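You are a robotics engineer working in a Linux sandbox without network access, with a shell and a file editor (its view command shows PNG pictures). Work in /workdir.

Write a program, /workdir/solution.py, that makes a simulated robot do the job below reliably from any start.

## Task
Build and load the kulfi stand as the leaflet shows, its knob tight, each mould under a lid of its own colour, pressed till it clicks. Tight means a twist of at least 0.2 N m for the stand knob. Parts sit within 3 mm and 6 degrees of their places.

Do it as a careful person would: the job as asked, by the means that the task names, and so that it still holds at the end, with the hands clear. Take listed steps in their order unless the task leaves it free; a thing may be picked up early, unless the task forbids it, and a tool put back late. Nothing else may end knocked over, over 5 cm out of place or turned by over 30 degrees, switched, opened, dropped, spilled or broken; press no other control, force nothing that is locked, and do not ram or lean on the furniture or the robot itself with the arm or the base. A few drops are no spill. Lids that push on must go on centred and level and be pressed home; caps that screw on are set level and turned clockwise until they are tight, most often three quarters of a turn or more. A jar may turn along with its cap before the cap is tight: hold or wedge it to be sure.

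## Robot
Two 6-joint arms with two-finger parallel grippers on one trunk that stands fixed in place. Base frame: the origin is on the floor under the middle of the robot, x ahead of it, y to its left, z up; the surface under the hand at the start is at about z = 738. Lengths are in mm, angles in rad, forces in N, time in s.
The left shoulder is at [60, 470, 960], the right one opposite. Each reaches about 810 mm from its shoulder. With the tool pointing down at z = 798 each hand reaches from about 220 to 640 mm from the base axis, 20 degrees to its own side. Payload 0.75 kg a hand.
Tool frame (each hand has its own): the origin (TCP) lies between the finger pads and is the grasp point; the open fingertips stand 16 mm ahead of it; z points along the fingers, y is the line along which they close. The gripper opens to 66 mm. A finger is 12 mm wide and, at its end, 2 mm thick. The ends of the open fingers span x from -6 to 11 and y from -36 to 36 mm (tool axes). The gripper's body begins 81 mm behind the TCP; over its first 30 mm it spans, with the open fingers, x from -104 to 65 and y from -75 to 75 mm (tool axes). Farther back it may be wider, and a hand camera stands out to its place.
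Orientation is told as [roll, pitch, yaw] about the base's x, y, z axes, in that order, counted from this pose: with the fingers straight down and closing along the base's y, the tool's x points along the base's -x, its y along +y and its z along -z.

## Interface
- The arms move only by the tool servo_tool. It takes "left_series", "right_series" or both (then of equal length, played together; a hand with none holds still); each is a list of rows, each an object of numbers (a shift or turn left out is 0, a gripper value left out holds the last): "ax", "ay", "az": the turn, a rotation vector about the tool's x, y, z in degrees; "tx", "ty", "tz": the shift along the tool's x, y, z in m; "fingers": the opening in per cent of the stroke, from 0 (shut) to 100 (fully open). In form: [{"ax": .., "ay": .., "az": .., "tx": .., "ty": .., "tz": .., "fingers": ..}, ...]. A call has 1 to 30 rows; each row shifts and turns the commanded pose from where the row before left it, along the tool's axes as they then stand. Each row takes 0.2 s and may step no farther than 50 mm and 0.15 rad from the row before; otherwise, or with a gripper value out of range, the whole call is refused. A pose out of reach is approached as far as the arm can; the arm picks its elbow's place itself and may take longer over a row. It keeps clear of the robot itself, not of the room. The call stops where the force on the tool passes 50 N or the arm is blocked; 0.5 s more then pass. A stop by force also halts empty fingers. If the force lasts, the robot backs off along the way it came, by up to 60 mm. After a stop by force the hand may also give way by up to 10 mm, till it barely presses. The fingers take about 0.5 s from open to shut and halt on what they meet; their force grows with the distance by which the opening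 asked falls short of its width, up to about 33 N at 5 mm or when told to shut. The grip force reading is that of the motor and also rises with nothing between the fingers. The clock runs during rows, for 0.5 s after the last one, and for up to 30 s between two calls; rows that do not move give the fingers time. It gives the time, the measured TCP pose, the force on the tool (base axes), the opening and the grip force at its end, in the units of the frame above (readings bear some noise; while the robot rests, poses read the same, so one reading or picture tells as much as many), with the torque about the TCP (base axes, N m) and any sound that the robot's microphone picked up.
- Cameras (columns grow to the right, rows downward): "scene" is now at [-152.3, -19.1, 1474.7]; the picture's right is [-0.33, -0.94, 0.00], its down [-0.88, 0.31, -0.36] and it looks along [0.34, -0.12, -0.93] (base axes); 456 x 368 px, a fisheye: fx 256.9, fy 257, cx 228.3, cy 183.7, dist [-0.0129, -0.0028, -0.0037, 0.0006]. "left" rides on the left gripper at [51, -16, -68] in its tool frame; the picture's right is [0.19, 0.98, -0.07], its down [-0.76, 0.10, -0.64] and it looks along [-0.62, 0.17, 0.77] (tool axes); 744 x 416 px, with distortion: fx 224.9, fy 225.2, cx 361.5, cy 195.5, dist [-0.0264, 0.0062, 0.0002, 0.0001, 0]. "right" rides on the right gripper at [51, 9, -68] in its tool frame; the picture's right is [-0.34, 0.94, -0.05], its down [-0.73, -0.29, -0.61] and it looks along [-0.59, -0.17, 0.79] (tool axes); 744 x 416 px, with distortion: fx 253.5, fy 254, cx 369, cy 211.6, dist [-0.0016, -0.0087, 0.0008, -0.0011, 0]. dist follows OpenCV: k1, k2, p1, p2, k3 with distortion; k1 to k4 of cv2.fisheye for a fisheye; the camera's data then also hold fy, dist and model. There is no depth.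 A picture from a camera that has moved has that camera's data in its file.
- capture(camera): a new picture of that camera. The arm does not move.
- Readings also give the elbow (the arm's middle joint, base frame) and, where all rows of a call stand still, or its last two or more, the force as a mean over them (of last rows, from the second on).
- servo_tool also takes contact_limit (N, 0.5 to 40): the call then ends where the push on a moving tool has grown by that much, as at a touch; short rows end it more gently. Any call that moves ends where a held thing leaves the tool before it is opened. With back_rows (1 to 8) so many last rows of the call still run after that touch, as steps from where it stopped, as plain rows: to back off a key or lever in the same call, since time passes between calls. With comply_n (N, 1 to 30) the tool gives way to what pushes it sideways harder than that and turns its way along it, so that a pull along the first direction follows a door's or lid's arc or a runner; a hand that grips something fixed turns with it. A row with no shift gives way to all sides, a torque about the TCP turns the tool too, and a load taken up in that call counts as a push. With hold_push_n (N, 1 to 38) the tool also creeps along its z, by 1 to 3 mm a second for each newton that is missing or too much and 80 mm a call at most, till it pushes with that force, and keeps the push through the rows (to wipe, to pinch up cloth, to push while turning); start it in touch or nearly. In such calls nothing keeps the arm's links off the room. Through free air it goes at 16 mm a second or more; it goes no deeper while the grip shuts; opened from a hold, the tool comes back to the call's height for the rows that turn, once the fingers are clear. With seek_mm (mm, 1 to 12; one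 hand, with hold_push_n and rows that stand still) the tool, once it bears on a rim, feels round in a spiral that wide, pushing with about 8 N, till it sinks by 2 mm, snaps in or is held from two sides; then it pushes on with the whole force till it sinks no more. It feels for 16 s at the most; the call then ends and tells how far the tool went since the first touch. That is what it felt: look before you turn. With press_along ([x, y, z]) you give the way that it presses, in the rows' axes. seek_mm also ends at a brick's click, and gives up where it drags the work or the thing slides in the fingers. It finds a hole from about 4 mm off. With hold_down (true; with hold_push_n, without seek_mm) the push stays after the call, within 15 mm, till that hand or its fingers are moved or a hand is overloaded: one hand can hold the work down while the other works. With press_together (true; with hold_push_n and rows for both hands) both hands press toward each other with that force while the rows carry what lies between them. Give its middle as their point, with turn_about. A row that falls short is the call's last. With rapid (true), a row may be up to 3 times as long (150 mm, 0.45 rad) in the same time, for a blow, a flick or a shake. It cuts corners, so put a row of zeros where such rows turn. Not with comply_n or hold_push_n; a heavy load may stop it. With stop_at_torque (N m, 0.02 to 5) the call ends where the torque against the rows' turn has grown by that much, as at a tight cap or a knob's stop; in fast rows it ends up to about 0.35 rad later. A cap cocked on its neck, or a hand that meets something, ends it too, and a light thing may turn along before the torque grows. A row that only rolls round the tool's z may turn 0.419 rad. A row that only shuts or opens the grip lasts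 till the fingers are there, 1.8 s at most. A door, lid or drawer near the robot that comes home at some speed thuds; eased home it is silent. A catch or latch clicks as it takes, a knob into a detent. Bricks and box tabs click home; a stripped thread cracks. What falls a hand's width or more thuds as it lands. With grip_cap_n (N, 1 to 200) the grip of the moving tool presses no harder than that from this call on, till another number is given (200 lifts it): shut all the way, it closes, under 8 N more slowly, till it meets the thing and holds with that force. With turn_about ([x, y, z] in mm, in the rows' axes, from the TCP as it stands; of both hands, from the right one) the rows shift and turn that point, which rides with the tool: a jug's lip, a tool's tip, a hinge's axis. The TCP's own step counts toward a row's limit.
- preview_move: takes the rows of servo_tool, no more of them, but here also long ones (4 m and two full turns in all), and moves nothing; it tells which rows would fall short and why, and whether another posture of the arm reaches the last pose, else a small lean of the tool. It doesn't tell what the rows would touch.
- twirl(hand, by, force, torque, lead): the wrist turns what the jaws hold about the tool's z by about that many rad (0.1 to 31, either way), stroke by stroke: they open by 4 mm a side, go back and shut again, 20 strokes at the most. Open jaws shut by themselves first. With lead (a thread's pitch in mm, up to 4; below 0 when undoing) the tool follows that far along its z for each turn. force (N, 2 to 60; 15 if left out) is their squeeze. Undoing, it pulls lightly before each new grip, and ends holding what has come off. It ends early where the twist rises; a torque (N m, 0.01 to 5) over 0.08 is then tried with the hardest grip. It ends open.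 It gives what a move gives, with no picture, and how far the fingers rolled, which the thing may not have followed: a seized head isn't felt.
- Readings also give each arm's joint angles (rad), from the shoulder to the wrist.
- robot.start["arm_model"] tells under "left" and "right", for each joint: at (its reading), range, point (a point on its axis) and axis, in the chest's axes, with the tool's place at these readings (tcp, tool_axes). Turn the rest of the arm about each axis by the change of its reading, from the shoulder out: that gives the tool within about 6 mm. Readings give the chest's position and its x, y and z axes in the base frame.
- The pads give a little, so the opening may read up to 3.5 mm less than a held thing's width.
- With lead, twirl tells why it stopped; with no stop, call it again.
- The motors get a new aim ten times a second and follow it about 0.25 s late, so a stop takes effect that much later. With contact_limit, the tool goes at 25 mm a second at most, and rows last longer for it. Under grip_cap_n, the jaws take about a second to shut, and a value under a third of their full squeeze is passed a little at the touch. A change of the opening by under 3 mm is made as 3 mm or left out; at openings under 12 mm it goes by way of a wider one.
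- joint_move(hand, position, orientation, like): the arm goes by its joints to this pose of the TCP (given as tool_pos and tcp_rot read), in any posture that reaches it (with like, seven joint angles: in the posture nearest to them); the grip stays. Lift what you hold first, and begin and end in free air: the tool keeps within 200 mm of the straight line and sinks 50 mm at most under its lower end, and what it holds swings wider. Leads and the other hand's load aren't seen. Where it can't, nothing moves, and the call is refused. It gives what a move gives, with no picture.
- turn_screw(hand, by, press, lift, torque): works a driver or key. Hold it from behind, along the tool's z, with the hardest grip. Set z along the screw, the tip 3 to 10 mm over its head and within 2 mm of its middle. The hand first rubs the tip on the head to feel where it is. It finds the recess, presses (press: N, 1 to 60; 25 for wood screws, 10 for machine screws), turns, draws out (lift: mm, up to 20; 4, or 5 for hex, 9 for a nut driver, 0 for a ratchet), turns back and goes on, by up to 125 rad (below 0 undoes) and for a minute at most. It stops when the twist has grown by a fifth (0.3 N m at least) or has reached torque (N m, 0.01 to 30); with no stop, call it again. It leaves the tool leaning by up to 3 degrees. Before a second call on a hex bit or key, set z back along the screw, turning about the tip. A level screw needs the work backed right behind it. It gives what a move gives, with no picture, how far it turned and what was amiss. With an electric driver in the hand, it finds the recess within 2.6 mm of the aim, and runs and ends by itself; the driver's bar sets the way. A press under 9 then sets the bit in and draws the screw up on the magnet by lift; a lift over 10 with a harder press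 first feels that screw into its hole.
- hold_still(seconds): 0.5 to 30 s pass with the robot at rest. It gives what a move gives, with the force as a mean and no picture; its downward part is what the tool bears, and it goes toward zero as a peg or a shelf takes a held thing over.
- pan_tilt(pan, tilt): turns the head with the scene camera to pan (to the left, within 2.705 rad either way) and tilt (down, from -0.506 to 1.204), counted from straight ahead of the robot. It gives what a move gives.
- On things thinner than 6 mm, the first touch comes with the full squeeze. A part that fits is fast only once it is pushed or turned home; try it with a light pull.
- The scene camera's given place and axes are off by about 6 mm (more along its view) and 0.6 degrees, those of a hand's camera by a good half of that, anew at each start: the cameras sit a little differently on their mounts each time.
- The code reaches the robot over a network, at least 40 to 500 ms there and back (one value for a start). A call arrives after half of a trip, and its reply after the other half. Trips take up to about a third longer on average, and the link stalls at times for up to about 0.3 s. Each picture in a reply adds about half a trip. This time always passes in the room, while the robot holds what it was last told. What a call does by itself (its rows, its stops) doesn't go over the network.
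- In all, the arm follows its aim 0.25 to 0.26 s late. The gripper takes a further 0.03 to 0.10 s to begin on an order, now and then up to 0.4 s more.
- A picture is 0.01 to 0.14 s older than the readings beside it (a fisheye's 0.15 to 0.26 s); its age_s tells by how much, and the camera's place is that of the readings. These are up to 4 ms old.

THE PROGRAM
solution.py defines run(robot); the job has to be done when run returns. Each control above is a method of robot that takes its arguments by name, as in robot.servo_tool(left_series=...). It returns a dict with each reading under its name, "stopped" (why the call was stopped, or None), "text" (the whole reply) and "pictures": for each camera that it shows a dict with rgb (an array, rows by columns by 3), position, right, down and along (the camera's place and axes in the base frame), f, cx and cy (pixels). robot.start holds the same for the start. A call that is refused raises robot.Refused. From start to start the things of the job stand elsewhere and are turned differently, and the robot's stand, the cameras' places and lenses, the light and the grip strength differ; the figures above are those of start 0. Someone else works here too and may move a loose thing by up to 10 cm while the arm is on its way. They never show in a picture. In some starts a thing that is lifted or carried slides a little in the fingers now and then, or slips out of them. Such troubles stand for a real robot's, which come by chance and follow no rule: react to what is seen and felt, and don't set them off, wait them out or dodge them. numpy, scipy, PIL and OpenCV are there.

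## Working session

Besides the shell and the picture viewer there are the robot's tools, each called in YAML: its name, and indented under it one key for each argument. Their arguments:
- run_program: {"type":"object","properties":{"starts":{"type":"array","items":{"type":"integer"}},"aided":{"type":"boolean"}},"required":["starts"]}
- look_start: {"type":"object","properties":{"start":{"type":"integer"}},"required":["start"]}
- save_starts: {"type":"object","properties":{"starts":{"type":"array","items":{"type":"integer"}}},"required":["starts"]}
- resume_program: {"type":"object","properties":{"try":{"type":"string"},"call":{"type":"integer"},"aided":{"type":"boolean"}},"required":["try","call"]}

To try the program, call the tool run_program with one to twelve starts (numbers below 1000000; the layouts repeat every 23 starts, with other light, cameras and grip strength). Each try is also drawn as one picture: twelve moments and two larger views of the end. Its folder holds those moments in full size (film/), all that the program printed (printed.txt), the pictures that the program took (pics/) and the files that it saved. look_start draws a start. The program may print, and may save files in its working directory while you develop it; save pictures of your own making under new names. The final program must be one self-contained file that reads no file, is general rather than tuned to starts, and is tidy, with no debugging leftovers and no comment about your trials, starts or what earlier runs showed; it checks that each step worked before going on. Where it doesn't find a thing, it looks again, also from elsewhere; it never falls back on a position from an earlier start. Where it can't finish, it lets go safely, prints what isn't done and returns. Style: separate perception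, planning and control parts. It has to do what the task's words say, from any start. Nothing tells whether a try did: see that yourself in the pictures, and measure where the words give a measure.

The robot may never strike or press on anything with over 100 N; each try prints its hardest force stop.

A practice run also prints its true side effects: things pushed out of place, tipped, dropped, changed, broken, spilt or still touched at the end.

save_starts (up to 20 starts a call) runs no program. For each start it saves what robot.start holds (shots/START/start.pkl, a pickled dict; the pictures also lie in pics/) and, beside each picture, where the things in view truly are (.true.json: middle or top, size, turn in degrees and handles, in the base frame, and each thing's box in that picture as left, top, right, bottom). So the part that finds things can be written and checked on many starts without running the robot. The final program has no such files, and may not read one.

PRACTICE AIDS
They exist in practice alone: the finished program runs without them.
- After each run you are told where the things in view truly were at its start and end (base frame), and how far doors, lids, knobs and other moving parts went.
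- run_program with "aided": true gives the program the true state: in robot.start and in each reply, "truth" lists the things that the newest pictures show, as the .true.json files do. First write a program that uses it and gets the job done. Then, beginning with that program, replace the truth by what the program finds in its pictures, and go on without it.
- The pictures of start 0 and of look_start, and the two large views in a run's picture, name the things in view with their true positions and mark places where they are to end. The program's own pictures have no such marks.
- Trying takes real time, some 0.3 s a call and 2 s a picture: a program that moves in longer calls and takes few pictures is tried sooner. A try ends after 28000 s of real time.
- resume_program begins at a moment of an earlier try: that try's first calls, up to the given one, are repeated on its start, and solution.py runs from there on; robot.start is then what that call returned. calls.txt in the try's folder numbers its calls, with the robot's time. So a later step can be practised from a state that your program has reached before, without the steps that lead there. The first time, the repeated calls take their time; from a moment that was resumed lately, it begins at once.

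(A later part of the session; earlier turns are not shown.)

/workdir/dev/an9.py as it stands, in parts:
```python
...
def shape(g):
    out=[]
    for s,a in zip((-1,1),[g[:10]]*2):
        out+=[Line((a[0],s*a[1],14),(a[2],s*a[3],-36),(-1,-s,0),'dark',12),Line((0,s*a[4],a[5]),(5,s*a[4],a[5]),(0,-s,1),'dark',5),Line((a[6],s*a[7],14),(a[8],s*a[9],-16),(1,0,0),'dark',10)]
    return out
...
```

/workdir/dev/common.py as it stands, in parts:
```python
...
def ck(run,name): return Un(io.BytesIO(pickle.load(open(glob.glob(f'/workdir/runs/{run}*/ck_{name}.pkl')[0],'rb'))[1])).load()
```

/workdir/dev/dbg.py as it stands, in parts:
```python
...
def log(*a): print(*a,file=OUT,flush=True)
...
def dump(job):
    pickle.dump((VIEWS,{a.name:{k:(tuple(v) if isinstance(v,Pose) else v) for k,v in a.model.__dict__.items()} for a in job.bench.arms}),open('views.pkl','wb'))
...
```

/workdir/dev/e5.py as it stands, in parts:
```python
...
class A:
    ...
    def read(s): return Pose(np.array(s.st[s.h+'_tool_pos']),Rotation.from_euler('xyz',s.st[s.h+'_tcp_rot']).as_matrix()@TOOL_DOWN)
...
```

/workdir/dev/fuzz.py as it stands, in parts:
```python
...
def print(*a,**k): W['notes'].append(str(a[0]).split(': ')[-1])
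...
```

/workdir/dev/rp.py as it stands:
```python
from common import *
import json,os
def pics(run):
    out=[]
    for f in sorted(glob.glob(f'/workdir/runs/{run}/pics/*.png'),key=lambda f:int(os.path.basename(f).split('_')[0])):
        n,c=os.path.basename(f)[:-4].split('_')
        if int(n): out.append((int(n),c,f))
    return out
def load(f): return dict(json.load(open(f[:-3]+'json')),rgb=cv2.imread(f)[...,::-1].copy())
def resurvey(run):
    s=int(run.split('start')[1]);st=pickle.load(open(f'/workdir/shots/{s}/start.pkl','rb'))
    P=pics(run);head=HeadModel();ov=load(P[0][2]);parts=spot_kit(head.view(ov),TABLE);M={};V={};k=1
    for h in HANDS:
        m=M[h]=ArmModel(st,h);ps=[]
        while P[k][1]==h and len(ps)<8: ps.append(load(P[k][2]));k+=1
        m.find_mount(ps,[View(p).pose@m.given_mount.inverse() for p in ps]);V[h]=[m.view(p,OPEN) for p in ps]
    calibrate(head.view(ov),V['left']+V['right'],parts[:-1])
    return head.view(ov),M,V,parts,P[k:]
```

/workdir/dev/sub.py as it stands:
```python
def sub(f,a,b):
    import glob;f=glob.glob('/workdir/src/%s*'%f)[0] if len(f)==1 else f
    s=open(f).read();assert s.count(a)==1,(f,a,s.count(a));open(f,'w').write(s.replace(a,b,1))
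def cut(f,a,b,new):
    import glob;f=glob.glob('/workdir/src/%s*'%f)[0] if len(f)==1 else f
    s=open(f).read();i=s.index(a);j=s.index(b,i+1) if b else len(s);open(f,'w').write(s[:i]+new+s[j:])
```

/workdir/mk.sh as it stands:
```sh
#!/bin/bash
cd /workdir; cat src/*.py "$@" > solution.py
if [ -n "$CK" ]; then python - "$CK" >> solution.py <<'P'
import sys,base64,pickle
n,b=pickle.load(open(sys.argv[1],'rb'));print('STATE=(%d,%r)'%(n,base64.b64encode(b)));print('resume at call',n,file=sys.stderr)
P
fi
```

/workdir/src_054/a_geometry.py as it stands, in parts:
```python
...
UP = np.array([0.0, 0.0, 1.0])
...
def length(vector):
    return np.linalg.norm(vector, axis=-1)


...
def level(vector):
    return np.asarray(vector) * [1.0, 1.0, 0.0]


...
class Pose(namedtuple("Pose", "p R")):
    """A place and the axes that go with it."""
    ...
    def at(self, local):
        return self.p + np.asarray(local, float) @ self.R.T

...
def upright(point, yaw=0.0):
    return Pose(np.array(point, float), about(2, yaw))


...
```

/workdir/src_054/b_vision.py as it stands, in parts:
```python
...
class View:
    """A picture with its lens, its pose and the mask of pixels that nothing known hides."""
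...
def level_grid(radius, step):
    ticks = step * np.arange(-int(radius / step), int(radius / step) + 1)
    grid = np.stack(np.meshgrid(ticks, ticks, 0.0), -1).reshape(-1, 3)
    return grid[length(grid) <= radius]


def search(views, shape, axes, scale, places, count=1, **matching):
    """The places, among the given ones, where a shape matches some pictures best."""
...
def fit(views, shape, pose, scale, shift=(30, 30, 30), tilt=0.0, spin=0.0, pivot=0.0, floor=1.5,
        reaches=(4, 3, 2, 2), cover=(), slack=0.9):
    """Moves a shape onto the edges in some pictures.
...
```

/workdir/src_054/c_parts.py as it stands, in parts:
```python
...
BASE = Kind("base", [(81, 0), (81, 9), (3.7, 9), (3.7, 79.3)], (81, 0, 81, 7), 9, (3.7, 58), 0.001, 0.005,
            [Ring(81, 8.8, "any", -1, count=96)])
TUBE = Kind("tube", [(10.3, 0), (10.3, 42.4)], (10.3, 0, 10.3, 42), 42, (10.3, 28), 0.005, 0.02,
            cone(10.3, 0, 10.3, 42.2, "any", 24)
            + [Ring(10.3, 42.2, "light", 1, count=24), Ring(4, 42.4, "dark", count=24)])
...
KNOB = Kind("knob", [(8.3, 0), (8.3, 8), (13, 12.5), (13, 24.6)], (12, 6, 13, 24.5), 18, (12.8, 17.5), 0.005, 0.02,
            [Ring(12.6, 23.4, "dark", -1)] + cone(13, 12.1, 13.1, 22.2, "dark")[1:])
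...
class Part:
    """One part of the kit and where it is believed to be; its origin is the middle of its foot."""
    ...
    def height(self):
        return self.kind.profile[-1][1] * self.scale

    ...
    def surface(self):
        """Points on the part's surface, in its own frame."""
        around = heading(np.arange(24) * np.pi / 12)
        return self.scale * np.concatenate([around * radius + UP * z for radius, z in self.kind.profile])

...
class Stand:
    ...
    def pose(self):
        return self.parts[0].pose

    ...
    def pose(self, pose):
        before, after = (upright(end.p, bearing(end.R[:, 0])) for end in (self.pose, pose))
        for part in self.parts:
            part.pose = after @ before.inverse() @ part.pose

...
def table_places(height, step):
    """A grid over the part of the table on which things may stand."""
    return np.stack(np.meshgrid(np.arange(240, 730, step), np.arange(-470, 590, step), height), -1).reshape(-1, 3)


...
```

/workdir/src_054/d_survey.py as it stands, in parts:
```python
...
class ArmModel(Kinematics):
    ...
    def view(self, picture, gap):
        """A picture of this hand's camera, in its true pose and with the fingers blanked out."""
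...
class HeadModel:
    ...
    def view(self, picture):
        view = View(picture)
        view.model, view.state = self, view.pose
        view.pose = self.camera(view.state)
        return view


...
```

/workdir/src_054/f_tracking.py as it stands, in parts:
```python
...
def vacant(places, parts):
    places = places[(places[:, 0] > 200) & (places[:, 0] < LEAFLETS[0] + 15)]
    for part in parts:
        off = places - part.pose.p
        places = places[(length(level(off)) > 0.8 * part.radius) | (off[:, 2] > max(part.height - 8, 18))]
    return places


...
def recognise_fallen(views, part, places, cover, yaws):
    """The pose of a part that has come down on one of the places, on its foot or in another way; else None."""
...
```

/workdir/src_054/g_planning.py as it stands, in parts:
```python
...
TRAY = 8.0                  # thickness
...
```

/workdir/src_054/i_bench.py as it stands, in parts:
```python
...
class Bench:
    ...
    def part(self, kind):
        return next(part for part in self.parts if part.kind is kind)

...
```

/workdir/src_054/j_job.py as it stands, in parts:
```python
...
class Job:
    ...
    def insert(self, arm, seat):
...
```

```bash
cd /workdir/dev && cat > t52.py <<'P'
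from rp import *
import common,re
def truth_tube(s):
    for f in sorted(glob.glob(f'/workdir/shots/{s%23}/pics/*.true.json')):
        for t in json.load(open(f))['things']:
            if 'tube' in t['name']: return np.array(t['centre'])
D=[];seen=set()
for run in sorted(os.listdir('/workdir/runs')):
    s=int(run.split('start')[1])
    if s in seen or run[:3]<'036': continue
    if run=='054_start207':
        ov,M,V,parts,rest=resurvey(run);V=V['right'];parts[-1].scale=parts[0].scale
    elif os.path.exists(f'/workdir/runs/{run}/ck_1.pkl'):
        try: job,_=ck(run,'1')
        except Exception as e: print(run,'unloadable',e);continue
        b=job.bench;n0=pickle.load(open(f'/workdir/runs/{run}/ck_1.pkl','rb'))[0]
        ncap=sum('capture' in l for l in open(f'/workdir/runs/{run}/calls.txt').read().split('\n')[:n0])
        V=[b.right.model.view(load(f),66) for n,c,f in pics(run)[:ncap] if c=='right'][:8];parts=b.parts
    else: continue
    seen.add(s)
    D.append((run,truth_tube(s),[(p.kind.name,p.colour,p.scale,tuple(p.pose)) for p in parts],[dict(rgb=cv2.imencode('.png',v.rgb.astype(np.uint8))[1],clear=np.packbits(v.clear>0),pose=tuple(v.pose),focal=v.focal,centre=v.centre,distortion=v.distortion,fisheye=False,masks={}) for v in V]))
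pickle.dump(D,open('tubes.pkl','wb'));print(len(D))
P
time python t52.py; cat > t53.py <<'P'
from common import *
import common
def mk(d):
    v=View.__new__(View);v.__dict__.update(d);v.rgb=cv2.imdecode(d['rgb'],1).astype(np.float32);v.clear=np.unpackbits(d['clear']).reshape(v.rgb.shape[:2]).astype(np.float32);v.pose=Pose(*v.pose);return v
def data(k=0,n=1):
    for run,T,P,V in pickle.load(open('tubes.pkl','rb'))[k::n]:
        yield run,T,[Part(globals()[a.upper()],b,c,Pose(*d)) for a,b,c,d in P],[mk(v) for v in V]
if __name__=='__main__':
  for run,T,P,V in data(int(sys.argv[1]),2):
    tube=P[-1];table=[p for p in P if p.kind is BASE][0].pose.p[2];t0=time.process_time()
    places=vacant(table_places(table+np.array([0,TRAY]),3.0),P[:-1]);places=places[places[:,1]<100];out=[]
    for m in search(V,tube.edges,np.eye(3),tube.scale,places,3,blur=1.6,hidden=0.2):
        f=fit(V,tube.edges,m.pose,tube.scale,(8,8,5),.005,.2,42,reaches=(6,4,3,2,2),cover=P[:-1])
        out.append('%s%.2f/%.2f/%.2f'%('*' if T is not None and length((f.pose.p-T)[:2])<25 else ' ',m.score,f.support,f.seen))
    print(run[-3:],int(run[-3:])%23,T,*out,'%.0fs'%(time.process_time()-t0),flush=True)
P
(python t53.py 0 > /tmp/a0 & python t53.py 1 > /tmp/a1; wait); sort -k2 -n /tmp/a0 /tmp/a1
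```

```text
52
161 0 [664. -79. 759.] *0.42/0.90/0.51  0.33/0.16/0.61  0.32/0.29/0.42 4s
184 0 [664. -79. 759.] *0.49/0.87/0.60  0.33/0.19/0.61  0.31/0.34/0.42 4s
207 0 [664. -79. 759.] *0.48/0.90/0.56  0.35/0.12/0.69  0.32/0.17/0.59 4s
162 1 [613.  -3. 767.] *0.57/0.87/0.62  0.31/0.13/0.72  0.31/0.13/0.63 4s
185 1 [613.  -3. 767.] *0.49/0.88/0.55  0.32/0.15/0.62  0.32/0.16/0.61 4s
140 2 [ 446. -331.  762.] *0.51/0.80/0.57  0.34/0.33/0.59  0.32/0.11/0.73 4s
163 2 [ 446. -331.  762.] *0.52/0.87/0.55  0.35/0.17/0.66  0.34/0.29/0.50 4s
186 2 [ 446. -331.  762.] *0.56/0.86/0.58  0.34/0.23/0.54  0.34/0.16/0.64 4s
118 3 [ 398. -179.  776.]  0.33/0.36/0.62  0.29/0.21/0.69  0.29/0.31/0.75 4s
141 3 [ 398. -179.  776.] *0.43/0.89/0.38  0.36/0.37/0.79  0.34/0.35/0.65 4s
187 3 [ 398. -179.  776.]  0.38/0.41/0.78  0.36/0.18/0.69 *0.36/0.93/0.30 4s
119 4 [ 451. -130.  774.] *0.38/0.75/0.29  0.29/0.15/0.62  0.29/0.15/0.53 4s
142 4 [ 451. -130.  774.] *0.35/0.97/0.23  0.32/0.16/0.71  0.29/0.17/0.63 4s
188 4 [ 451. -130.  774.] *0.70/0.94/0.70  0.32/0.19/0.80  0.31/0.13/0.69 4s
120 5 [ 449. -349.  774.] *0.52/0.86/0.55  0.33/0.13/0.70  0.32/0.13/0.74 4s
143 5 [ 449. -349.  774.] *0.49/0.87/0.48  0.36/0.18/0.72  0.34/0.20/0.70 4s
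189 5 [ 449. -349.  774.] *0.45/0.92/0.41  0.31/0.16/0.70  0.29/0.22/0.77 4s
121 6 [ 379. -365.  775.] *0.49/0.87/0.46  0.46/0.50/0.68  0.40/0.35/0.79 4s
144 6 [ 379. -365.  775.] *0.49/0.89/0.52  0.43/0.44/0.67  0.36/0.30/0.88 4s
190 6 [ 379. -365.  775.] *0.48/0.86/0.49  0.41/0.43/0.59  0.37/0.30/0.77 4s
122 7 [ 615. -140.  771.] *0.41/0.79/0.31  0.28/0.23/0.51  0.27/0.12/0.63 4s
145 7 [ 615. -140.  771.] *0.54/0.91/0.53  0.33/0.17/0.71  0.31/0.29/0.48 4s
168 7 [ 615. -140.  771.] *0.44/0.82/0.40  0.26/0.18/0.55  0.26/0.19/0.67 4s
191 7 [ 615. -140.  771.] *0.61/0.92/0.60  0.37/0.18/0.71  0.32/0.28/0.45 4s
169 8 [ 448. -187.  761.]  0.33/0.21/0.66  0.32/0.24/0.71  0.30/0.21/0.64 4s
192 8 [ 448. -187.  761.]  0.34/0.20/0.68  0.34/0.24/0.61  0.31/0.16/0.68 3s
170 9 [ 438. -325.  775.] *0.56/0.88/0.60  0.35/0.29/0.86  0.30/0.33/0.80 4s
193 9 [ 438. -325.  775.] *0.47/0.90/0.49  0.32/0.40/0.63  0.29/0.32/0.70 4s
171 10 [ 454. -347.  778.] *0.50/0.95/0.51  0.38/0.35/0.78  0.37/0.34/0.50 4s
194 10 [ 454. -347.  778.] *0.57/0.91/0.62  0.32/0.36/0.73  0.32/0.38/0.74 3s
172 11 [ 445. -284.  761.] *0.55/0.88/0.61  0.29/0.17/0.73  0.28/0.11/0.71 4s
195 11 [ 445. -284.  761.] *0.55/0.94/0.53  0.32/0.13/0.62  0.31/0.16/0.51 3s
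127 12 [ 458. -117.  780.] *0.54/0.72/0.53  0.34/0.17/0.64  0.33/0.17/0.57 4s
150 12 [ 458. -117.  780.] *0.57/0.92/0.53  0.36/0.18/0.69  0.36/0.23/0.64 4s
196 12 [ 458. -117.  780.] *0.41/0.90/0.32  0.32/0.23/0.51  0.32/0.21/0.63 4s
174 13 [ 443. -228.  779.] *0.38/0.63/0.26  0.34/0.22/0.62  0.28/0.28/0.61 4s
197 13 [ 443. -228.  779.] *0.45/0.94/0.38  0.30/0.16/0.80  0.29/0.27/0.59 3s
175 14 [445. -87. 765.] *0.72/0.92/0.78  0.37/0.18/0.60  0.35/0.24/0.59 4s
198 14 [445. -87. 765.] *0.78/0.89/0.81  0.35/0.16/0.62  0.34/0.10/0.66 4s
221 14 [445. -87. 765.] *0.66/0.94/0.75  0.33/0.16/0.63  0.32/0.21/0.54 4s
176 15 [ 518. -145.  766.] *0.65/0.95/0.66  0.32/0.15/0.85  0.31/0.15/0.62 4s
199 15 [ 518. -145.  766.] *0.56/0.94/0.52  0.34/0.13/0.68  0.34/0.21/0.63 3s
177 16 [427. -92. 773.] *0.32/0.72/0.19  0.29/0.22/0.51  0.26/0.16/0.61 4s
200 16 [427. -92. 773.] *0.33/0.83/0.19  0.31/0.20/0.60  0.30/0.21/0.52 3s
178 17 [ 509. -174.  781.] *0.44/0.97/0.38  0.29/0.16/0.61  0.28/0.15/0.63 4s
201 17 [ 509. -174.  781.] *0.52/0.94/0.47  0.30/0.16/0.83  0.28/0.15/0.72 4s
110 18 [ 472. -169.  781.] *0.39/0.91/0.29  0.37/0.20/0.67  0.31/0.17/0.55 4s
156 18 [ 472. -169.  781.]  0.35/0.19/0.61 *0.34/0.97/0.23  0.31/0.15/0.59 4s
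157 19 [ 439. -143.  772.] *0.38/0.93/0.27  0.32/0.19/0.64  0.29/0.19/0.75 4s
204 20 [579. -58. 767.] *0.66/0.90/0.67  0.36/0.14/0.71  0.35/0.24/0.55 4s
205 21 [ 418. -142.  757.]  0.34/0.26/0.67  0.33/0.18/0.61  0.31/0.20/0.64 4s
206 22 [451. -98. 770.] *0.66/0.96/0.63  0.36/0.16/0.61  0.34/0.17/0.74 4s
real	0m25.391s
user	0m23.585s
sys	0m1.143s
```

```bash
cd /workdir/dev && cat > t54.py <<'P'
from show import *
import re,os,common
_fit=common.fit;REC=[]
def f2(v,s,p,*a,**k):
    f=_fit(v,s,p,*a,**k);REC.append(f);return f
common.fit=f2
runs=[r for r in sorted(os.listdir('/workdir/runs')) if r[:3] in('050','051','053')][int(sys.argv[1])::2]
for run in runs:
    L=open(f'/workdir/runs/{run}/out.txt').read()
    for k in (4,9,10):
        seg=L.split('===== %d '%k)
        if len(seg)<2: continue
        m=re.search(r'fit recognise \w+ (mould|lid) \[(\d+), (\d+)\].*? p \[(.*?)\]',seg[1])
        ns=[int(m[2]),int(m[3])];V,M=load(run,ns);V=[V[n] for n in ns];b=ck(run,str(k))[0].bench
        mid=np.array(m[4].split(),float)
        for kind in (TUBE,KNOB):
            REC.clear();p=Part(kind,None,b.stand.scale);ground=vacant(level(mid+level_grid(170,2.5))+(b.table+4)*UP,b.parts)
            _rec=common.recognise
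            common.recognise=lambda *a,**k:(_rec(*a,**k),None)[1]
            recognise_fallen(V,p,ground,b.parts,[0.]);common.recognise=_rec
            for lying in (0,1):
                F=[f for f in REC if (f.pose.R[2,2]<.8)==lying and f.seen>.25]
                if F:
                    f=max(F,key=lambda f:f.support)
                    print(kind.name,lying,'%.2f %.2f'%(f.support,f.seen),run,ns,f.pose.p.round(),'low %.0f'%(f.pose.at(p.surface())[:,2].min()-b.table),flush=True)
P
(python t54.py 0 > /tmp/a0 & python t54.py 1 > /tmp/a1; wait); for k in "tube 0" "tube 1" "knob 0" "knob 1"; do cat /tmp/a0 /tmp/a1 | grep -c "^$k"; cat /tmp/a0 /tmp/a1 | grep "^$k" | sort -k3 -n -r | head -9; done
```

```text
51
tube 0 0.56 0.34 051_start206 [333, 336] [627. 319. 750.] low 9
tube 0 0.51 1.00 050_start194 [290, 293] [729. 243. 757.] low 8
tube 0 0.50 1.00 051_start206 [512, 515] [715. 276. 744.] low 3
tube 0 0.50 0.38 053_start189 [347, 350] [659. 283. 758.] low 13
tube 0 0.49 0.59 050_start197 [329, 332] [695. 233. 752.] low 3
tube 0 0.48 0.40 053_start190 [286, 289] [696. 268. 746.] low -1
tube 0 0.47 0.56 051_start199 [565, 568] [516. 236. 749.] low 9
tube 0 0.46 0.48 053_start191 [315, 318] [731. 166. 736.] low -4
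tube 0 0.43 0.48 051_start204 [318, 321] [623. 264. 727.] low -9
50
tube 1 0.79 0.30 051_start199 [565, 568] [507. 245. 747.] low -2
tube 1 0.78 0.53 051_start205 [338, 341] [725. 421. 736.] low -11
tube 1 0.70 0.40 050_start192 [480, 483] [545. 253. 750.] low -1
tube 1 0.69 0.35 053_start186 [287, 290] [511. 277. 749.] low 1
tube 1 0.69 0.35 050_start195 [308, 311] [545. 169. 744.] low 0
tube 1 0.68 0.48 050_start197 [329, 332] [652. 163. 754.] low -4
tube 1 0.68 0.37 050_start192 [301, 304] [533. 208. 753.] low 0
tube 1 0.68 0.34 050_start193 [468, 471] [478. 217. 764.] low -3
tube 1 0.67 0.39 053_start189 [529, 532] [494. 303. 762.] low -2
51
knob 0 1.00 1.00 051_start201 [557, 560] [623. 391. 764.] low 14
knob 0 1.00 0.51 053_start189 [500, 503] [627. 382. 740.] low -8
knob 0 1.00 0.50 050_start197 [472, 475] [672. 326. 743.] low -8
knob 0 1.00 0.49 051_start199 [537, 540] [690. 231. 736.] low -5
knob 0 0.97 0.50 050_start193 [440, 443] [543. 201. 742.] low -8
knob 0 0.95 0.50 053_start188 [472, 475] [677. 283. 736.] low -10
knob 0 0.89 0.61 053_start187 [459, 462] [617. 359. 745.] low 2
knob 0 0.88 0.84 051_start204 [476, 479] [527. 254. 748.] low 12
knob 0 0.84 0.50 050_start195 [481, 484] [590. 275. 748.] low 18
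50
knob 1 0.84 0.50 051_start206 [512, 515] [595. 429. 757.] low -6
knob 1 0.72 0.28 051_start205 [338, 341] [650. 252. 751.] low 2
knob 1 0.69 0.45 051_start204 [506, 509] [463. 438. 752.] low 3
knob 1 0.68 0.70 051_start206 [333, 336] [604. 303. 766.] low 9
knob 1 0.67 0.50 053_start186 [287, 290] [646. 195. 753.] low 2
knob 1 0.66 1.00 051_start201 [557, 560] [709. 404. 779.] low 18
knob 1 0.66 0.81 050_start193 [468, 471] [530. 227. 764.] low -2
knob 1 0.66 0.51 053_start189 [500, 503] [550. 188. 756.] low 0
knob 1 0.64 0.69 051_start205 [520, 523] [554. 247. 756.] low 1
```

```bash
cd /workdir && grep -h "fit recognise knob" runs/0[345]*/out.txt | awk '{ if ($0 ~ /sup 0\.[5-9]|sup 1/) print }' | grep -E "ax \[.*[0-9][0-9]\.[0-9 ]" | cut -c1-130 | head -24; cat /tmp/a0 /tmp/a1 | grep "^knob 0" | grep -E "\[(2|3)[0-9][0-9], " | sort -k3 -n -r | head -6
```

```text
  fit recognise knob [194, 197] sup 0.53 seen 1.00 p [ 530.1 -273.3  741.6] d [ 2.9  6.3 -2.1] ax [ -4.8 -11.8]
  fit recognise knob [194, 197] sup 0.82 seen 1.00 p [ 516.9 -288.3  760.9] d [ 2.1 -3.7  4.7] ax [42.2 38.8]
  fit recognise knob [194, 197] sup 0.53 seen 1.00 p [ 544.2 -277.2  751.9] d [ 1.9 -5.2 -4.4] ax [-53.6  -2.5]
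  fit recognise knob [194, 197] sup 0.50 seen 1.00 p [ 544.3 -277.3  751. ] d [-0.4 -0.2 -5.2] ax [-53.   -2.1]
  fit recognise knob [200] sup 0.78 seen 1.00 p [ 517.1 -288.9  760. ] d [ 0.2 -0.6 -0.9] ax [40.3 40.6]
  fit recognise knob [194, 197, 200] sup 0.80 seen 1.00 p [ 516.9 -288.5  760.6] d [-0.1  0.3  0.6] ax [41.1 39.8]
  fit recognise knob [216, 219] sup 0.81 seen 1.00 p [ 281.2 -277.3  752.6] d [0.1 0.7 0.4] ax [57.2  0.4]
  fit recognise knob [222] sup 0.79 seen 1.00 p [ 281.4 -277.2  753.2] d [0.2 0.1 0.6] ax [57.  -1.7]
  fit recognise knob [216, 219, 222] sup 0.82 seen 1.00 p [ 281.4 -277.3  753. ] d [ 0.7 -0.1 -0.3] ax [57.  -0.6]
  fit recognise knob [238, 241] sup 0.84 seen 1.00 p [ 283.1 -280.   753.1] d [-0.  -0.   0.8] ax [57.   2.6]
  fit recognise knob [244] sup 0.88 seen 1.00 p [ 283.4 -279.6  752.2] d [ 0.3  0.4 -0.9] ax [57.2  0.3]
  fit recognise knob [238, 241, 244] sup 0.85 seen 1.00 p [ 283.4 -279.7  752.3] d [ 0.6 -0.   0.1] ax [57.2  0.9]
  fit recognise knob [262, 265] sup 0.84 seen 1.00 p [ 280.6 -281.4  753.1] d [-0.5  0.6  0.9] ax [56.9  3.6]
  fit recognise knob [268] sup 0.76 seen 1.00 p [ 280.1 -280.7  753.9] d [-0.5  0.7  0.8] ax [56.8 -0.2]
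  fit recognise knob [262, 265, 268] sup 0.81 seen 1.00 p [ 280.7 -281.1  752.6] d [ 0.6 -0.4 -1.3] ax [57.1  1.6]
  fit recognise knob [286, 289] sup 0.80 seen 1.00 p [ 283.1 -276.3  748.7] d [-0.1  1.7 -3.5] ax [55.7 -5.9]
  fit recognise knob [292] sup 0.86 seen 1.00 p [ 281.8 -278.5  750. ] d [ 0.1 -0.9  1.3] ax [56.8  1. ]
  fit recognise knob [286, 289, 292] sup 0.77 seen 1.00 p [ 282.2 -278.1  750.9] d [0.4 0.4 0.9] ax [56.9 -0.3]
  fit recognise knob [302, 305] sup 0.84 seen 1.00 p [733.1 104.8 732.6] d [ 5.6  2.3 -3.7] ax [29.9  2. ]
  fit recognise knob [302, 305] sup 0.58 seen 0.89 p [727.3  61.5 728.2] d [ 4.8 -3.5 -8.1] ax [20.4  1.9]
  fit recognise knob [308, 311] sup 0.57 seen 1.00 p [714.5 216.4 730.1] d [ 1.4 -0.9 -2.5] ax [29.8  5.3]
  fit recognise knob [308, 311] sup 0.62 seen 0.91 p [712.6 209.3 732.4] d [-0.5 -3.  -3.9] ax [30.6  3.6]
  fit recognise knob [321, 324] sup 0.50 seen 0.76 p [694.9 319.7 739.2] d [-7.7 -2.   6.8] ax [30.2  6.4]
  fit recognise knob [327, 330] sup 0.52 seen 0.80 p [700.6 326.2 732. ] d [ 0.5  2.  -4.3] ax [30.7 -2. ]
knob 0 0.76 0.76 053_start188 [325, 328] [697. 498. 754.] low 8
knob 0 0.76 0.49 051_start199 [377, 380] [681. 252. 744.] low 5
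knob 0 0.68 0.82 051_start200 [366, 369] [720. 292. 748.] low 3
knob 0 0.67 0.43 051_start206 [333, 336] [638. 315. 750.] low 9
knob 0 0.66 0.54 053_start186 [287, 290] [674. 272. 733.] low -3
knob 0 0.62 0.59 053_start190 [286, 289] [656. 341. 746.] low -1
```

```bash
cd /workdir && python - <<'P'
import sys; sys.path.insert(0,'dev')
from sub import sub
sub('i','table_places(self.table + TRAY, 3.0)','table_places([self.table, self.table + TRAY], 3.0)')
sub('c','''def table_places(height, step):
    """A grid over the part of the table on which things may stand."""
    return np.stack(np.meshgrid(np.arange(240, 730, step), np.arange(-470, 590, step), height), -1).reshape(-1, 3)''',
'''def table_places(heights, step):
    """A grid, at one or more heights, over the part of the table on which things may stand."""
    return np.stack(np.meshgrid(np.arange(240, 730, step), np.arange(-470, 590, step), heights), -1).reshape(-1, 3)''')
sub('f','''def recognise(views, thing, places, cover, count=1, yaws=(0.0,), free_height=True, tilt=None):
    """The exact pose of a part or the stand, if it shows at one of the places; else None.
    Away from where it was, it has to show more clearly. One view does not tell the knob's height."""
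''','''def shows_clearly(thing, found):
    """Whether a fit can be believed. More is asked of it away from where the thing was, and most of the bare
    silhouette of a fallen part without a colour, which chance edges can mimic."""
    least = 0.48 if length(level(found.pose.p - thing.pose.p)) < 3 else 0.6
    if isinstance(thing, Stand):
        return found.seen > 0.08 and found.support > least
    return found.seen > 0.25 and found.support > (0.72 if thing.has_fallen and not thing.colour else least)


def recognise(views, thing, places, cover, count=1, yaws=(0.0,), free_height=True, tilt=None):
    """The exact pose of a part or the stand, if it shows at one of the places; else None.
    One view does not tell the knob's height."""
''')
sub('f','''    unmoved = length(level(best.pose.p - thing.pose.p)) < 3
    clear = best.support > (0.48 if unmoved else 0.6) and best.seen > (0.08 if isinstance(thing, Stand) else 0.25)
    return best.pose if clear else None
''','''    return best.pose if shows_clearly(thing, best) else None
''')
P
cat > dev/wrongtube.py <<'P'

LAST=1
_survey=Bench.survey
def survey(s):
    _survey(s);t=s.part(TUBE);log('tube',t.pose.p)
    k=int(abs(t.pose.p[1])/7)%3
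    t.pose=upright([[728,66,s.table+5],[700,300,s.table+5],[720,-380,s.table+5]][k if abs(t.pose.p[0]-664)>15 else 0]);log('wrong',t.pose.p)
Bench.survey=survey
P
./mk.sh dev/dbg.py dev/wrongtube.py
```

```text
(no output)
```

run_program:
  starts: [207,208,204,215]
  aided: true

```text
start 207: the program ran to its end; ended at 343 s after 150 calls; force stops 0; side effects: none; picture: runs/056_start207/film.png
truly, at the start (base frame, mm): kulfi stand base middle [482.0, 11.0, 777.0], turned -87.0 degrees; spacer tube middle [664.0, -79.0, 759.0], turned -166.0 degrees; mould holder disc middle [641.0, -256.0, 754.0], turned 1.0 degrees; pistachio kulfi mould middle [613.0, 345.0, 791.0], turned 40.0 degrees; rose kulfi mould middle [631.0, 204.0, 791.0], turned -66.0 degrees; mango kulfi mould middle [556.0, 266.0, 791.0], turned -62.0 degrees; pistachio kulfi mould middle [565.0, 196.0, 791.0], turned -18.0 degrees; rose kulfi mould middle [622.0, 275.0, 791.0], turned -121.0 degrees; mango kulfi mould middle [547.0, 337.0, 791.0], turned -171.0 degrees; stand knob middle [415.0, -123.0, 750.0], turned -39.0 degrees; green mould lid middle [406.0, 421.0, 748.0], turned -169.0 degrees; pink mould lid middle [495.0, 255.0, 755.0], turned 100.0 degrees; yellow mould lid middle [503.0, 178.0, 755.0], turned 56.0 degrees; green mould lid middle [474.0, 319.0, 755.0], turned -90.0 degrees; pink mould lid middle [426.0, 256.0, 755.0], turned 102.0 degrees; yellow mould lid middle [441.0, 174.0, 755.0], turned -7.0 degrees
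truly, at the end (base frame, mm): kulfi stand base middle [314.0, 20.0, 777.0], turned -73.0 degrees; spacer tube middle [314.0, 21.0, 768.0], turned -58.0 degrees; mould holder disc middle [641.0, -256.0, 754.0], turned 1.0 degrees; pistachio kulfi mould middle [613.0, 345.0, 791.0], turned 40.0 degrees; rose kulfi mould middle [631.0, 204.0, 791.0], turned -66.0 degrees; mango kulfi mould middle [556.0, 266.0, 791.0], turned -62.0 degrees; pistachio kulfi mould middle [565.0, 196.0, 791.0], turned -18.0 degrees; rose kulfi mould middle [622.0, 275.0, 791.0], turned -121.0 degrees; mango kulfi mould middle [547.0, 337.0, 791.0], turned -171.0 degrees; stand knob middle [415.0, -123.0, 750.0], turned -39.0 degrees; green mould lid middle [406.0, 421.0, 748.0], turned -169.0 degrees; pink mould lid middle [495.0, 255.0, 755.0], turned 100.0 degrees; yellow mould lid middle [503.0, 178.0, 755.0], turned 56.0 degrees; green mould lid middle [474.0, 319.0, 755.0], turned -90.0 degrees; pink mould lid middle [426.0, 256.0, 755.0], turned 102.0 degrees; yellow mould lid middle [441.0, 174.0, 755.0], turned -7.0 degrees
#147 STOP enough

start 208: the program ran to its end; ended at 335 s after 134 calls; force stops 0; side effects: none; picture: runs/056_start208/film.png
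truly, at the start (base frame, mm): kulfi stand base middle [442.0, 101.0, 785.0], turned -78.0 degrees; spacer tube middle [613.0, -3.0, 767.0], turned 129.0 degrees; mould holder disc middle [569.0, -167.0, 762.0], turned 97.0 degrees; pistachio kulfi mould middle [651.0, 428.0, 799.0], turned 128.0 degrees; rose kulfi mould middle [641.0, 287.0, 799.0], turned -73.0 degrees; mango kulfi mould middle [580.0, 363.0, 799.0], turned 147.0 degrees; pistachio kulfi mould middle [575.0, 292.0, 799.0], turned -98.0 degrees; rose kulfi mould middle [646.0, 358.0, 799.0], turned 151.0 degrees; mango kulfi mould middle [585.0, 433.0, 799.0], turned 60.0 degrees; stand knob middle [394.0, -180.0, 758.0], turned -166.0 degrees; green mould lid middle [396.0, 424.0, 756.0], turned 104.0 degrees; pink mould lid middle [518.0, 355.0, 763.0], turned 105.0 degrees; yellow mould lid middle [503.0, 285.0, 763.0], turned 114.0 degrees; green mould lid middle [495.0, 474.0, 763.0], turned -169.0 degrees; pink mould lid middle [456.0, 386.0, 763.0], turned -166.0 degrees; yellow mould lid middle [450.0, 306.0, 763.0], turned -148.0 degrees
truly, at the end (base frame, mm): kulfi stand base middle [317.0, 23.0, 785.0], turned -78.0 degrees; spacer tube middle [317.0, 23.0, 776.0], turned -164.0 degrees; mould holder disc middle [569.0, -167.0, 762.0], turned 97.0 degrees; pistachio kulfi mould middle [651.0, 428.0, 799.0], turned 128.0 degrees; rose kulfi mould middle [641.0, 287.0, 799.0], turned -73.0 degrees; mango kulfi mould middle [580.0, 363.0, 799.0], turned 147.0 degrees; pistachio kulfi mould middle [575.0, 292.0, 799.0], turned -98.0 degrees; rose kulfi mould middle [646.0, 358.0, 799.0], turned 151.0 degrees; mango kulfi mould middle [585.0, 433.0, 799.0], turned 60.0 degrees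; stand knob middle [394.0, -180.0, 758.0], turned -166.0 degrees; green mould lid middle [396.0, 424.0, 756.0], turned 104.0 degrees; pink mould lid middle [518.0, 355.0, 763.0], turned 105.0 degrees; yellow mould lid middle [503.0, 285.0, 763.0], turned 114.0 degrees; green mould lid middle [495.0, 474.0, 763.0], turned -169.0 degrees; pink mould lid middle [456.0, 386.0, 763.0], turned -166.0 degrees; yellow mould lid middle [450.0, 306.0, 763.0], turned -148.0 degrees
#131 STOP enough

start 204: the program ran to its end; ended at 326 s after 155 calls; force stops 0; side effects: none; picture: runs/056_start204/film.png
truly, at the start (base frame, mm): kulfi stand base middle [419.0, 74.0, 779.0], turned 103.0 degrees; spacer tube middle [579.0, -59.0, 767.0], turned 58.0 degrees; mould holder disc middle [630.0, -226.0, 753.0], turned 179.0 degrees; mango kulfi mould middle [529.0, 336.0, 794.0], turned -110.0 degrees; rose kulfi mould middle [593.0, 251.0, 794.0], turned 49.0 degrees; pistachio kulfi mould middle [610.0, 406.0, 794.0], turned -86.0 degrees; mango kulfi mould middle [537.0, 414.0, 794.0], turned -95.0 degrees; rose kulfi mould middle [601.0, 329.0, 794.0], turned 74.0 degrees; pistachio kulfi mould middle [520.0, 259.0, 794.0], turned -149.0 degrees; stand knob middle [384.0, -124.0, 748.0], turned 89.0 degrees; yellow mould lid middle [453.0, 265.0, 754.0], turned 171.0 degrees; pink mould lid middle [446.0, 351.0, 754.0], turned -139.0 degrees; green mould lid middle [349.0, 455.0, 751.0], turned -42.0 degrees; yellow mould lid middle [372.0, 286.0, 754.0], turned -63.0 degrees; pink mould lid middle [374.0, 382.0, 754.0], turned -130.0 degrees; green mould lid middle [459.0, 413.0, 754.0], turned -159.0 degrees
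truly, at the end (base frame, mm): kulfi stand base middle [311.0, 25.0, 779.0], turned 108.0 degrees; spacer tube middle [311.0, 26.0, 769.0], turned 107.0 degrees; mould holder disc middle [630.0, -226.0, 753.0], turned 179.0 degrees; mango kulfi mould middle [529.0, 336.0, 794.0], turned -110.0 degrees; rose kulfi mould middle [593.0, 251.0, 794.0], turned 49.0 degrees; pistachio kulfi mould middle [610.0, 406.0, 794.0], turned -86.0 degrees; mango kulfi mould middle [537.0, 414.0, 794.0], turned -95.0 degrees; rose kulfi mould middle [601.0, 329.0, 794.0], turned 74.0 degrees; pistachio kulfi mould middle [520.0, 259.0, 794.0], turned -149.0 degrees; stand knob middle [384.0, -124.0, 748.0], turned 89.0 degrees; yellow mould lid middle [453.0, 265.0, 754.0], turned 171.0 degrees; pink mould lid middle [446.0, 351.0, 754.0], turned -139.0 degrees; green mould lid middle [349.0, 455.0, 751.0], turned -42.0 degrees; yellow mould lid middle [372.0, 286.0, 754.0], turned -63.0 degrees; pink mould lid middle [374.0, 382.0, 754.0], turned -130.0 degrees; green mould lid middle [459.0, 413.0, 754.0], turned -159.0 degrees
#153 STOP enough

start 215: the program ran to its end; ended at 425 s after 186 calls; force stops 0; side effects: none; picture: runs/056_start215/film.png
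truly, at the start (base frame, mm): kulfi stand base middle [537.0, 30.0, 780.0], turned -79.0 degrees; spacer tube middle [448.0, -187.0, 761.0], turned -40.0 degrees; mould holder disc middle [654.0, -305.0, 755.0], turned -115.0 degrees; mango kulfi mould middle [621.0, 259.0, 795.0], turned 110.0 degrees; rose kulfi mould middle [687.0, 181.0, 795.0], turned -6.0 degrees; pistachio kulfi mould middle [694.0, 330.0, 795.0], turned -44.0 degrees; mango kulfi mould middle [625.0, 333.0, 795.0], turned -143.0 degrees; rose kulfi mould middle [691.0, 255.0, 795.0], turned 143.0 degrees; pistachio kulfi mould middle [618.0, 184.0, 795.0], turned -21.0 degrees; yellow mould lid middle [546.0, 194.0, 757.0], turned -109.0 degrees; pink mould lid middle [557.0, 268.0, 757.0], turned -64.0 degrees; green mould lid middle [465.0, 403.0, 753.0], turned -121.0 degrees; yellow mould lid middle [479.0, 191.0, 757.0], turned 114.0 degrees; pink mould lid middle [470.0, 305.0, 757.0], turned -100.0 degrees; green mould lid middle [552.0, 402.0, 753.0], turned -137.0 degrees; mould board middle [597.0, 260.0, 757.0], turned -93.0 degrees
truly, at the end (base frame, mm): kulfi stand base middle [318.0, 27.0, 780.0], turned -75.0 degrees; spacer tube middle [318.0, 27.0, 771.0], turned -18.0 degrees; mould holder disc middle [654.0, -305.0, 755.0], turned -115.0 degrees; mango kulfi mould middle [621.0, 259.0, 795.0], turned 110.0 degrees; rose kulfi mould middle [687.0, 181.0, 795.0], turned -6.0 degrees; pistachio kulfi mould middle [694.0, 330.0, 795.0], turned -44.0 degrees; mango kulfi mould middle [625.0, 333.0, 795.0], turned -143.0 degrees; rose kulfi mould middle [691.0, 255.0, 795.0], turned 143.0 degrees; pistachio kulfi mould middle [618.0, 184.0, 795.0], turned -21.0 degrees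; stand knob middle [504.0, -298.0, 759.0], turned 43.0 degrees; yellow mould lid middle [546.0, 194.0, 757.0], turned -109.0 degrees; pink mould lid middle [557.0, 268.0, 757.0], turned -64.0 degrees; green mould lid middle [465.0, 403.0, 753.0], turned -121.0 degrees; yellow mould lid middle [479.0, 191.0, 757.0], turned 114.0 degrees; pink mould lid middle [470.0, 305.0, 757.0], turned -100.0 degrees; green mould lid middle [552.0, 402.0, 753.0], turned -137.0 degrees
#184 STOP enough
```

```bash
cd /workdir; grep -n -i "stop\|left the" runs/054_start202/calls.txt | head; sed -n '215,330p' runs/054_start202/calls.txt | awk '{printf "%s:%s%s ", $1,$2,($4=="servo_tool"?"":"("$4")")}'; echo; ls runs/054_start202/film; grep -h "push\|tighten" runs/053_start1{86,88,90}/out.txt | grep -B14 tighten | cut -c1-110
```

```text
215:517.5 216:520.0 217:522.1 218:523.4 219:524.9 220:531.0 221:532.4 222:535.0 223:537.6 224:539.0 225:540.5 226:543.9 227:545.3 228:549.5 229:551.1 230:552.5 231:553.8 232:559.7 233:561.0 234:562.4 235:565.8 236:567.2 237:571.3 238:572.9 239:574.3 240:575.7 241:582.7 242:584.1 243:585.5 244:588.9 245:590.2 246:595.1 247:596.6 248:598.0 249:599.4 250:607.6 251:609.0 252:610.4 253:613.8 254:615.2 255:621.2 256:622.8 257:624.2 258:625.5 259:630.0 260:631.4 261:632.8 262:634.2 263:635.5 264:636.8 265:637.7 266:639.0 267:639.9 268:641.1 269:642.1 270:643.3 271:644.3 272:645.6 273:646.6 274:647.8 275:648.7 276:649.9 277:651.1 278:652.3 279:653.2 280:654.4 281:655.4 282:657.0 283:658.3 284:660.0 285:662.9 286:665.4 287:671.3 288:672.4(joint_move) 289:678.6 290:679.6(joint_move) 291:679.8(capture) 292:685.5 293:686.5(joint_move) 294:686.8(capture) 295:694.8 296:695.8(joint_move) 297:696.1(capture) 298:701.6 299:702.6(joint_move) 300:702.8(capture) 301:706.9 302:707.9(joint_move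) 303:708.2(capture) 304:710.8 305:713.7 306:716.3 307:717.9 308:719.3 309:720.9 310:723.1 311:724.5 312:725.6 313:727.2 314:728.6 315:730.0 316:735.8 317:737.2 318:738.7 319:742.2 320:743.6 321:745.4 322:747.2 323:748.6 324:750.0 325:755.8 326:757.2 327:758.8 328:762.3 329:763.7 330:765.5 
00_0s.png
01_50s.png
02_94s.png
03_169s.png
04_274s.png
05_430s.png
06_695s.png
07_865s.png
08_1074s.png
09_1334s.png
10_1642s.png
11_1959s.png
   push #264 [310.   22.2 806. ] gap 26.3 M 0.04 Fz -10 drift [-0.2  0.5 -0.2]
   push #265 [310.   22.1 805.9] gap 26.3 M -0.07 Fz -1 drift [-0.2  0.3 -0.3]
   push #266 [310.1  21.8 805.9] gap 26.3 M -0.01 Fz 7 drift [-0.1 -0.  -0.3]
   push #267 [310.1  21.7 805.9] gap 26.3 M -0.02 Fz 7 drift [-0.1 -0.1 -0.3]
   push #269 [310.1  21.8 805.8] gap 26.3 M 0.30 Fz 13 drift [-0.1  0.  -0.4]
   push #271 [309.9  21.7 805.8] gap 26.3 M 0.30 Fz 6 drift [-0.3 -0.  -0.4]
  tighten r 10 calls #272 [309.8  21.7 805.8] gap 26.3 M 0.42 Fz 5
--
   push #654 [280.9  79.8 834.7] gap 12.2 M -0.02 Fz 20 drift [-0.5 -0.8  0.2]
   push #655 [280.6  81.  833.6] gap 12.2 M 0.04 Fz 21 drift [-0.9  0.5 -0.8]
   push #692 [344.4  76.7 832. ] gap 12.5 M 0.03 Fz 12 drift [ 1.6 -2.1  1.8]
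   push #693 [343.5  77.6 831.8] gap 12.5 M 0.03 Fz 16 drift [ 0.7 -1.2  1.6]
   push #694 [342.1  78.  831.7] gap 12.5 M 0.05 Fz 19 drift [-0.6 -0.8  1.5]
   push #695 [341.6  78.  831.8] gap 12.5 M 0.04 Fz 20 drift [-1.1 -0.7  1.6]
   push #696 [341.3  78.4 831.2] gap 12.5 M 0.01 Fz 26 drift [-1.4 -0.4  1. ]
   push #300 [312.2  24.8 813.6] gap 25.2 M 0.04 Fz 2 drift [ 0.2  0.1 -1.5]
   push #301 [312.2  24.9 813.5] gap 25.2 M 0.02 Fz 2 drift [ 0.2  0.2 -1.5]
   push #302 [312.   24.9 813.6] gap 25.2 M 0.09 Fz 8 drift [-0.   0.3 -1.5]
   push #303 [311.5  24.2 813.8] gap 25.2 M -0.01 Fz 6 drift [-0.5 -0.4 -1.2]
   push #305 [311.   23.8 813.8] gap 25.2 M 0.15 Fz 4 drift [-1.  -0.9 -1.2]
   push #307 [310.4  23.3 813.6] gap 25.2 M 0.29 Fz 4 drift [-1.6 -1.3 -1.4]
   push #309 [309.3  23.8 813.6] gap 25.5 M 0.26 Fz 8 drift [-2.7 -0.9 -1.5]
  tighten r 12 calls #310 [309.   23.9 813.6] gap 25.5 M 0.38 Fz 6
--
   push #742 [301.   88.1 839.5] gap 11.8 M 0.03 Fz 21 drift [-1.1  0.8  1.7]
   push #743 [300.8  88.1 839.6] gap 11.8 M 0.00 Fz 21 drift [-1.3  0.8  1.8]
   push #744 [300.9  88.  839.6] gap 11.8 M 0.04 Fz 27 drift [-1.2  0.7  1.8]
   push #745 [300.5  87.5 838.7] gap 11.8 M -0.02 Fz 28 drift [-1.6  0.2  0.9]
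   push #808 [358.4  62.  838.6] gap 12.0 M -0.02 Fz 9 drift [ 1.4 -1.2  0.2]
   push #809 [357.6  61.7 838.1] gap 12.0 M 0.04 Fz 16 drift [ 0.6 -1.5 -0.3]
   push #810 [356.7  62.5 838.1] gap 12.0 M -0.02 Fz 20 drift [-0.4 -0.7 -0.3]
   push #811 [355.9  62.3 837.8] gap 12.0 M -0.04 Fz 21 drift [-1.1 -0.9 -0.6]
   push #812 [356.2  63.7 837.3] gap 12.0 M -0.02 Fz 26 drift [-0.8  0.5 -1.1]
   push #265 [318.1  15.6 819.2] gap 26.8 M -0.01 Fz 0 drift [-0.4  0.5 -0.1]
   push #266 [318.2  15.5 819.2] gap 26.8 M -0.04 Fz -3 drift [-0.4  0.4 -0.1]
   push #267 [318.4  15.6 819. ] gap 26.8 M -0.01 Fz 7 drift [-0.2  0.5 -0.3]
   push #268 [318.3  15.6 819. ] gap 26.8 M -0.03 Fz 6 drift [-0.3  0.5 -0.3]
   push #270 [318.3  15.5 819.1] gap 26.8 M 0.32 Fz 6 drift [-0.3  0.4 -0.2]
  tighten r 8 calls #271 [318.3  15.6 819. ] gap 26.8 M 0.41 Fz 10
```

View /workdir/runs/054_start202/film.png

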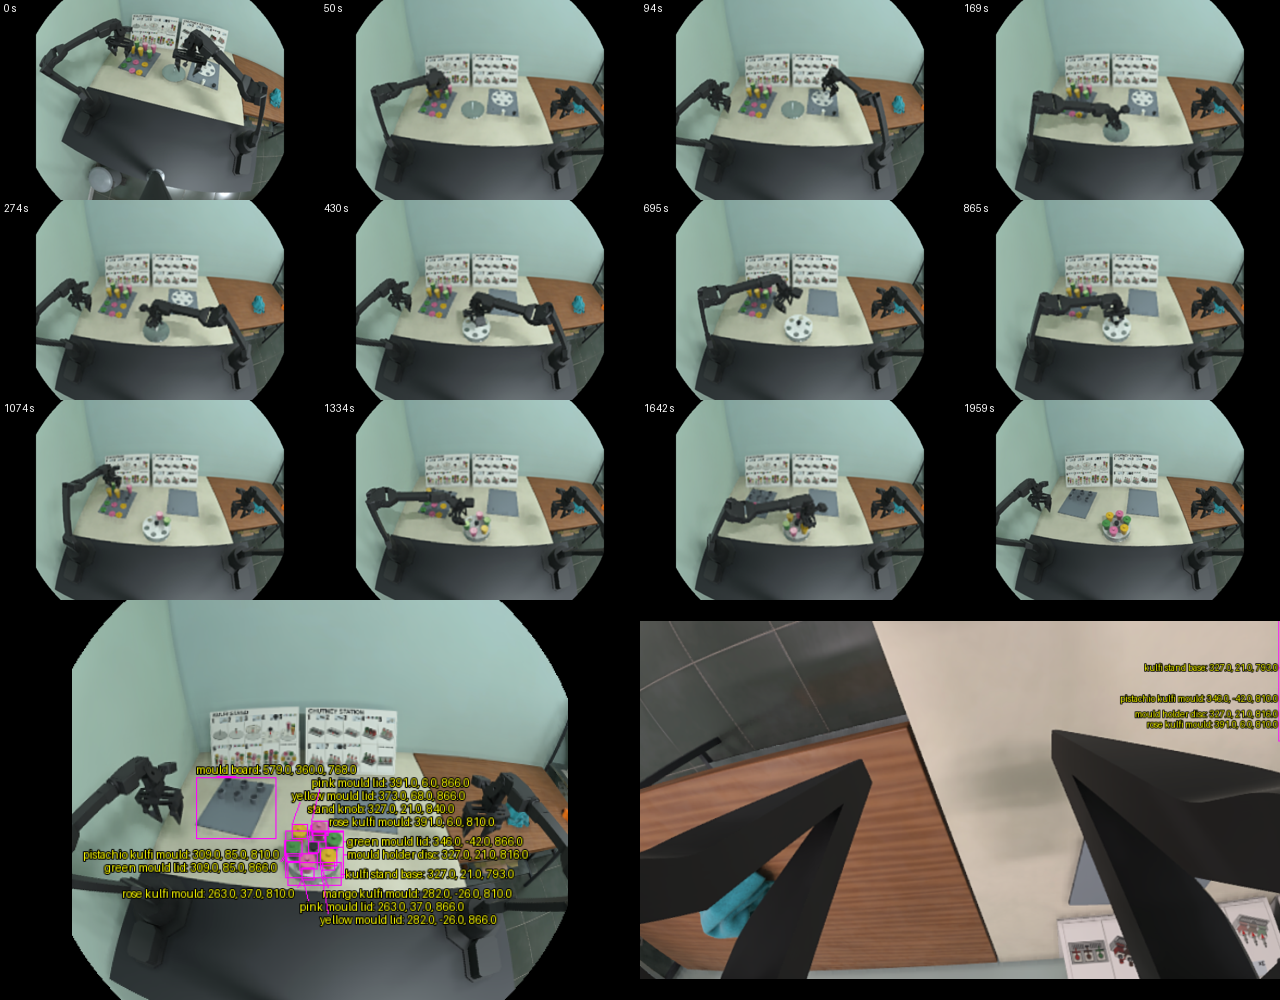

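```bash
cd /workdir && sed -n '196,214p;330,372p' runs/054_start202/calls.txt | awk '{printf "%s:%s%s ", $1,$2,($4=="servo_tool"?"":"("$4")")}'; cat > solution.py <<'P'
def run(robot):
    def show(r):
        t=robot.capture(camera='scene')['truth']
        print(r['right_moment'],r['right_contact_force'],r['right_joint angles'][-1],r['right_finger_gap'],r['right_tool_pos'],[(x['name'][-4:],x['centre'],x['yaw']) for x in t if x['name'][-4:] in('base','knob','disc')])
    show(robot.start)
    for k in range(6):
        show(robot.servo_tool(right_series=[dict(az=2.86),dict(az=2.86)]))
P
```

```text
196:463.3 197:466.1 198:469.0 199:472.0 200:475.0 201:477.4 202:480.2 203:483.0 204:486.0 205:489.0 206:491.9 207:494.3 208:497.1 209:500.1 210:502.7 211:505.5 212:508.5 213:511.5 214:514.5 330:765.5 331:767.1 332:768.4 333:769.8 334:775.7 335:777.0 336:778.7 337:782.2 338:783.6 339:785.0 340:786.5 341:787.9 342:789.3 343:793.3 344:794.7 345:796.1 346:797.5 347:798.9 348:800.0 349:801.0 350:802.2 351:803.2 352:804.6 353:806.2 354:809.2 355:810.8 356:814.8 357:815.9(joint_move) 358:816.1(capture) 359:821.8 360:822.8(joint_move) 361:823.1(capture) 362:832.2 363:833.1(joint_move) 364:833.4(capture) 365:839.1 366:840.1(joint_move) 367:840.4(capture) 368:847.3 369:848.3(joint_move) 370:848.6(capture) 371:851.3 372:854.3 
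```

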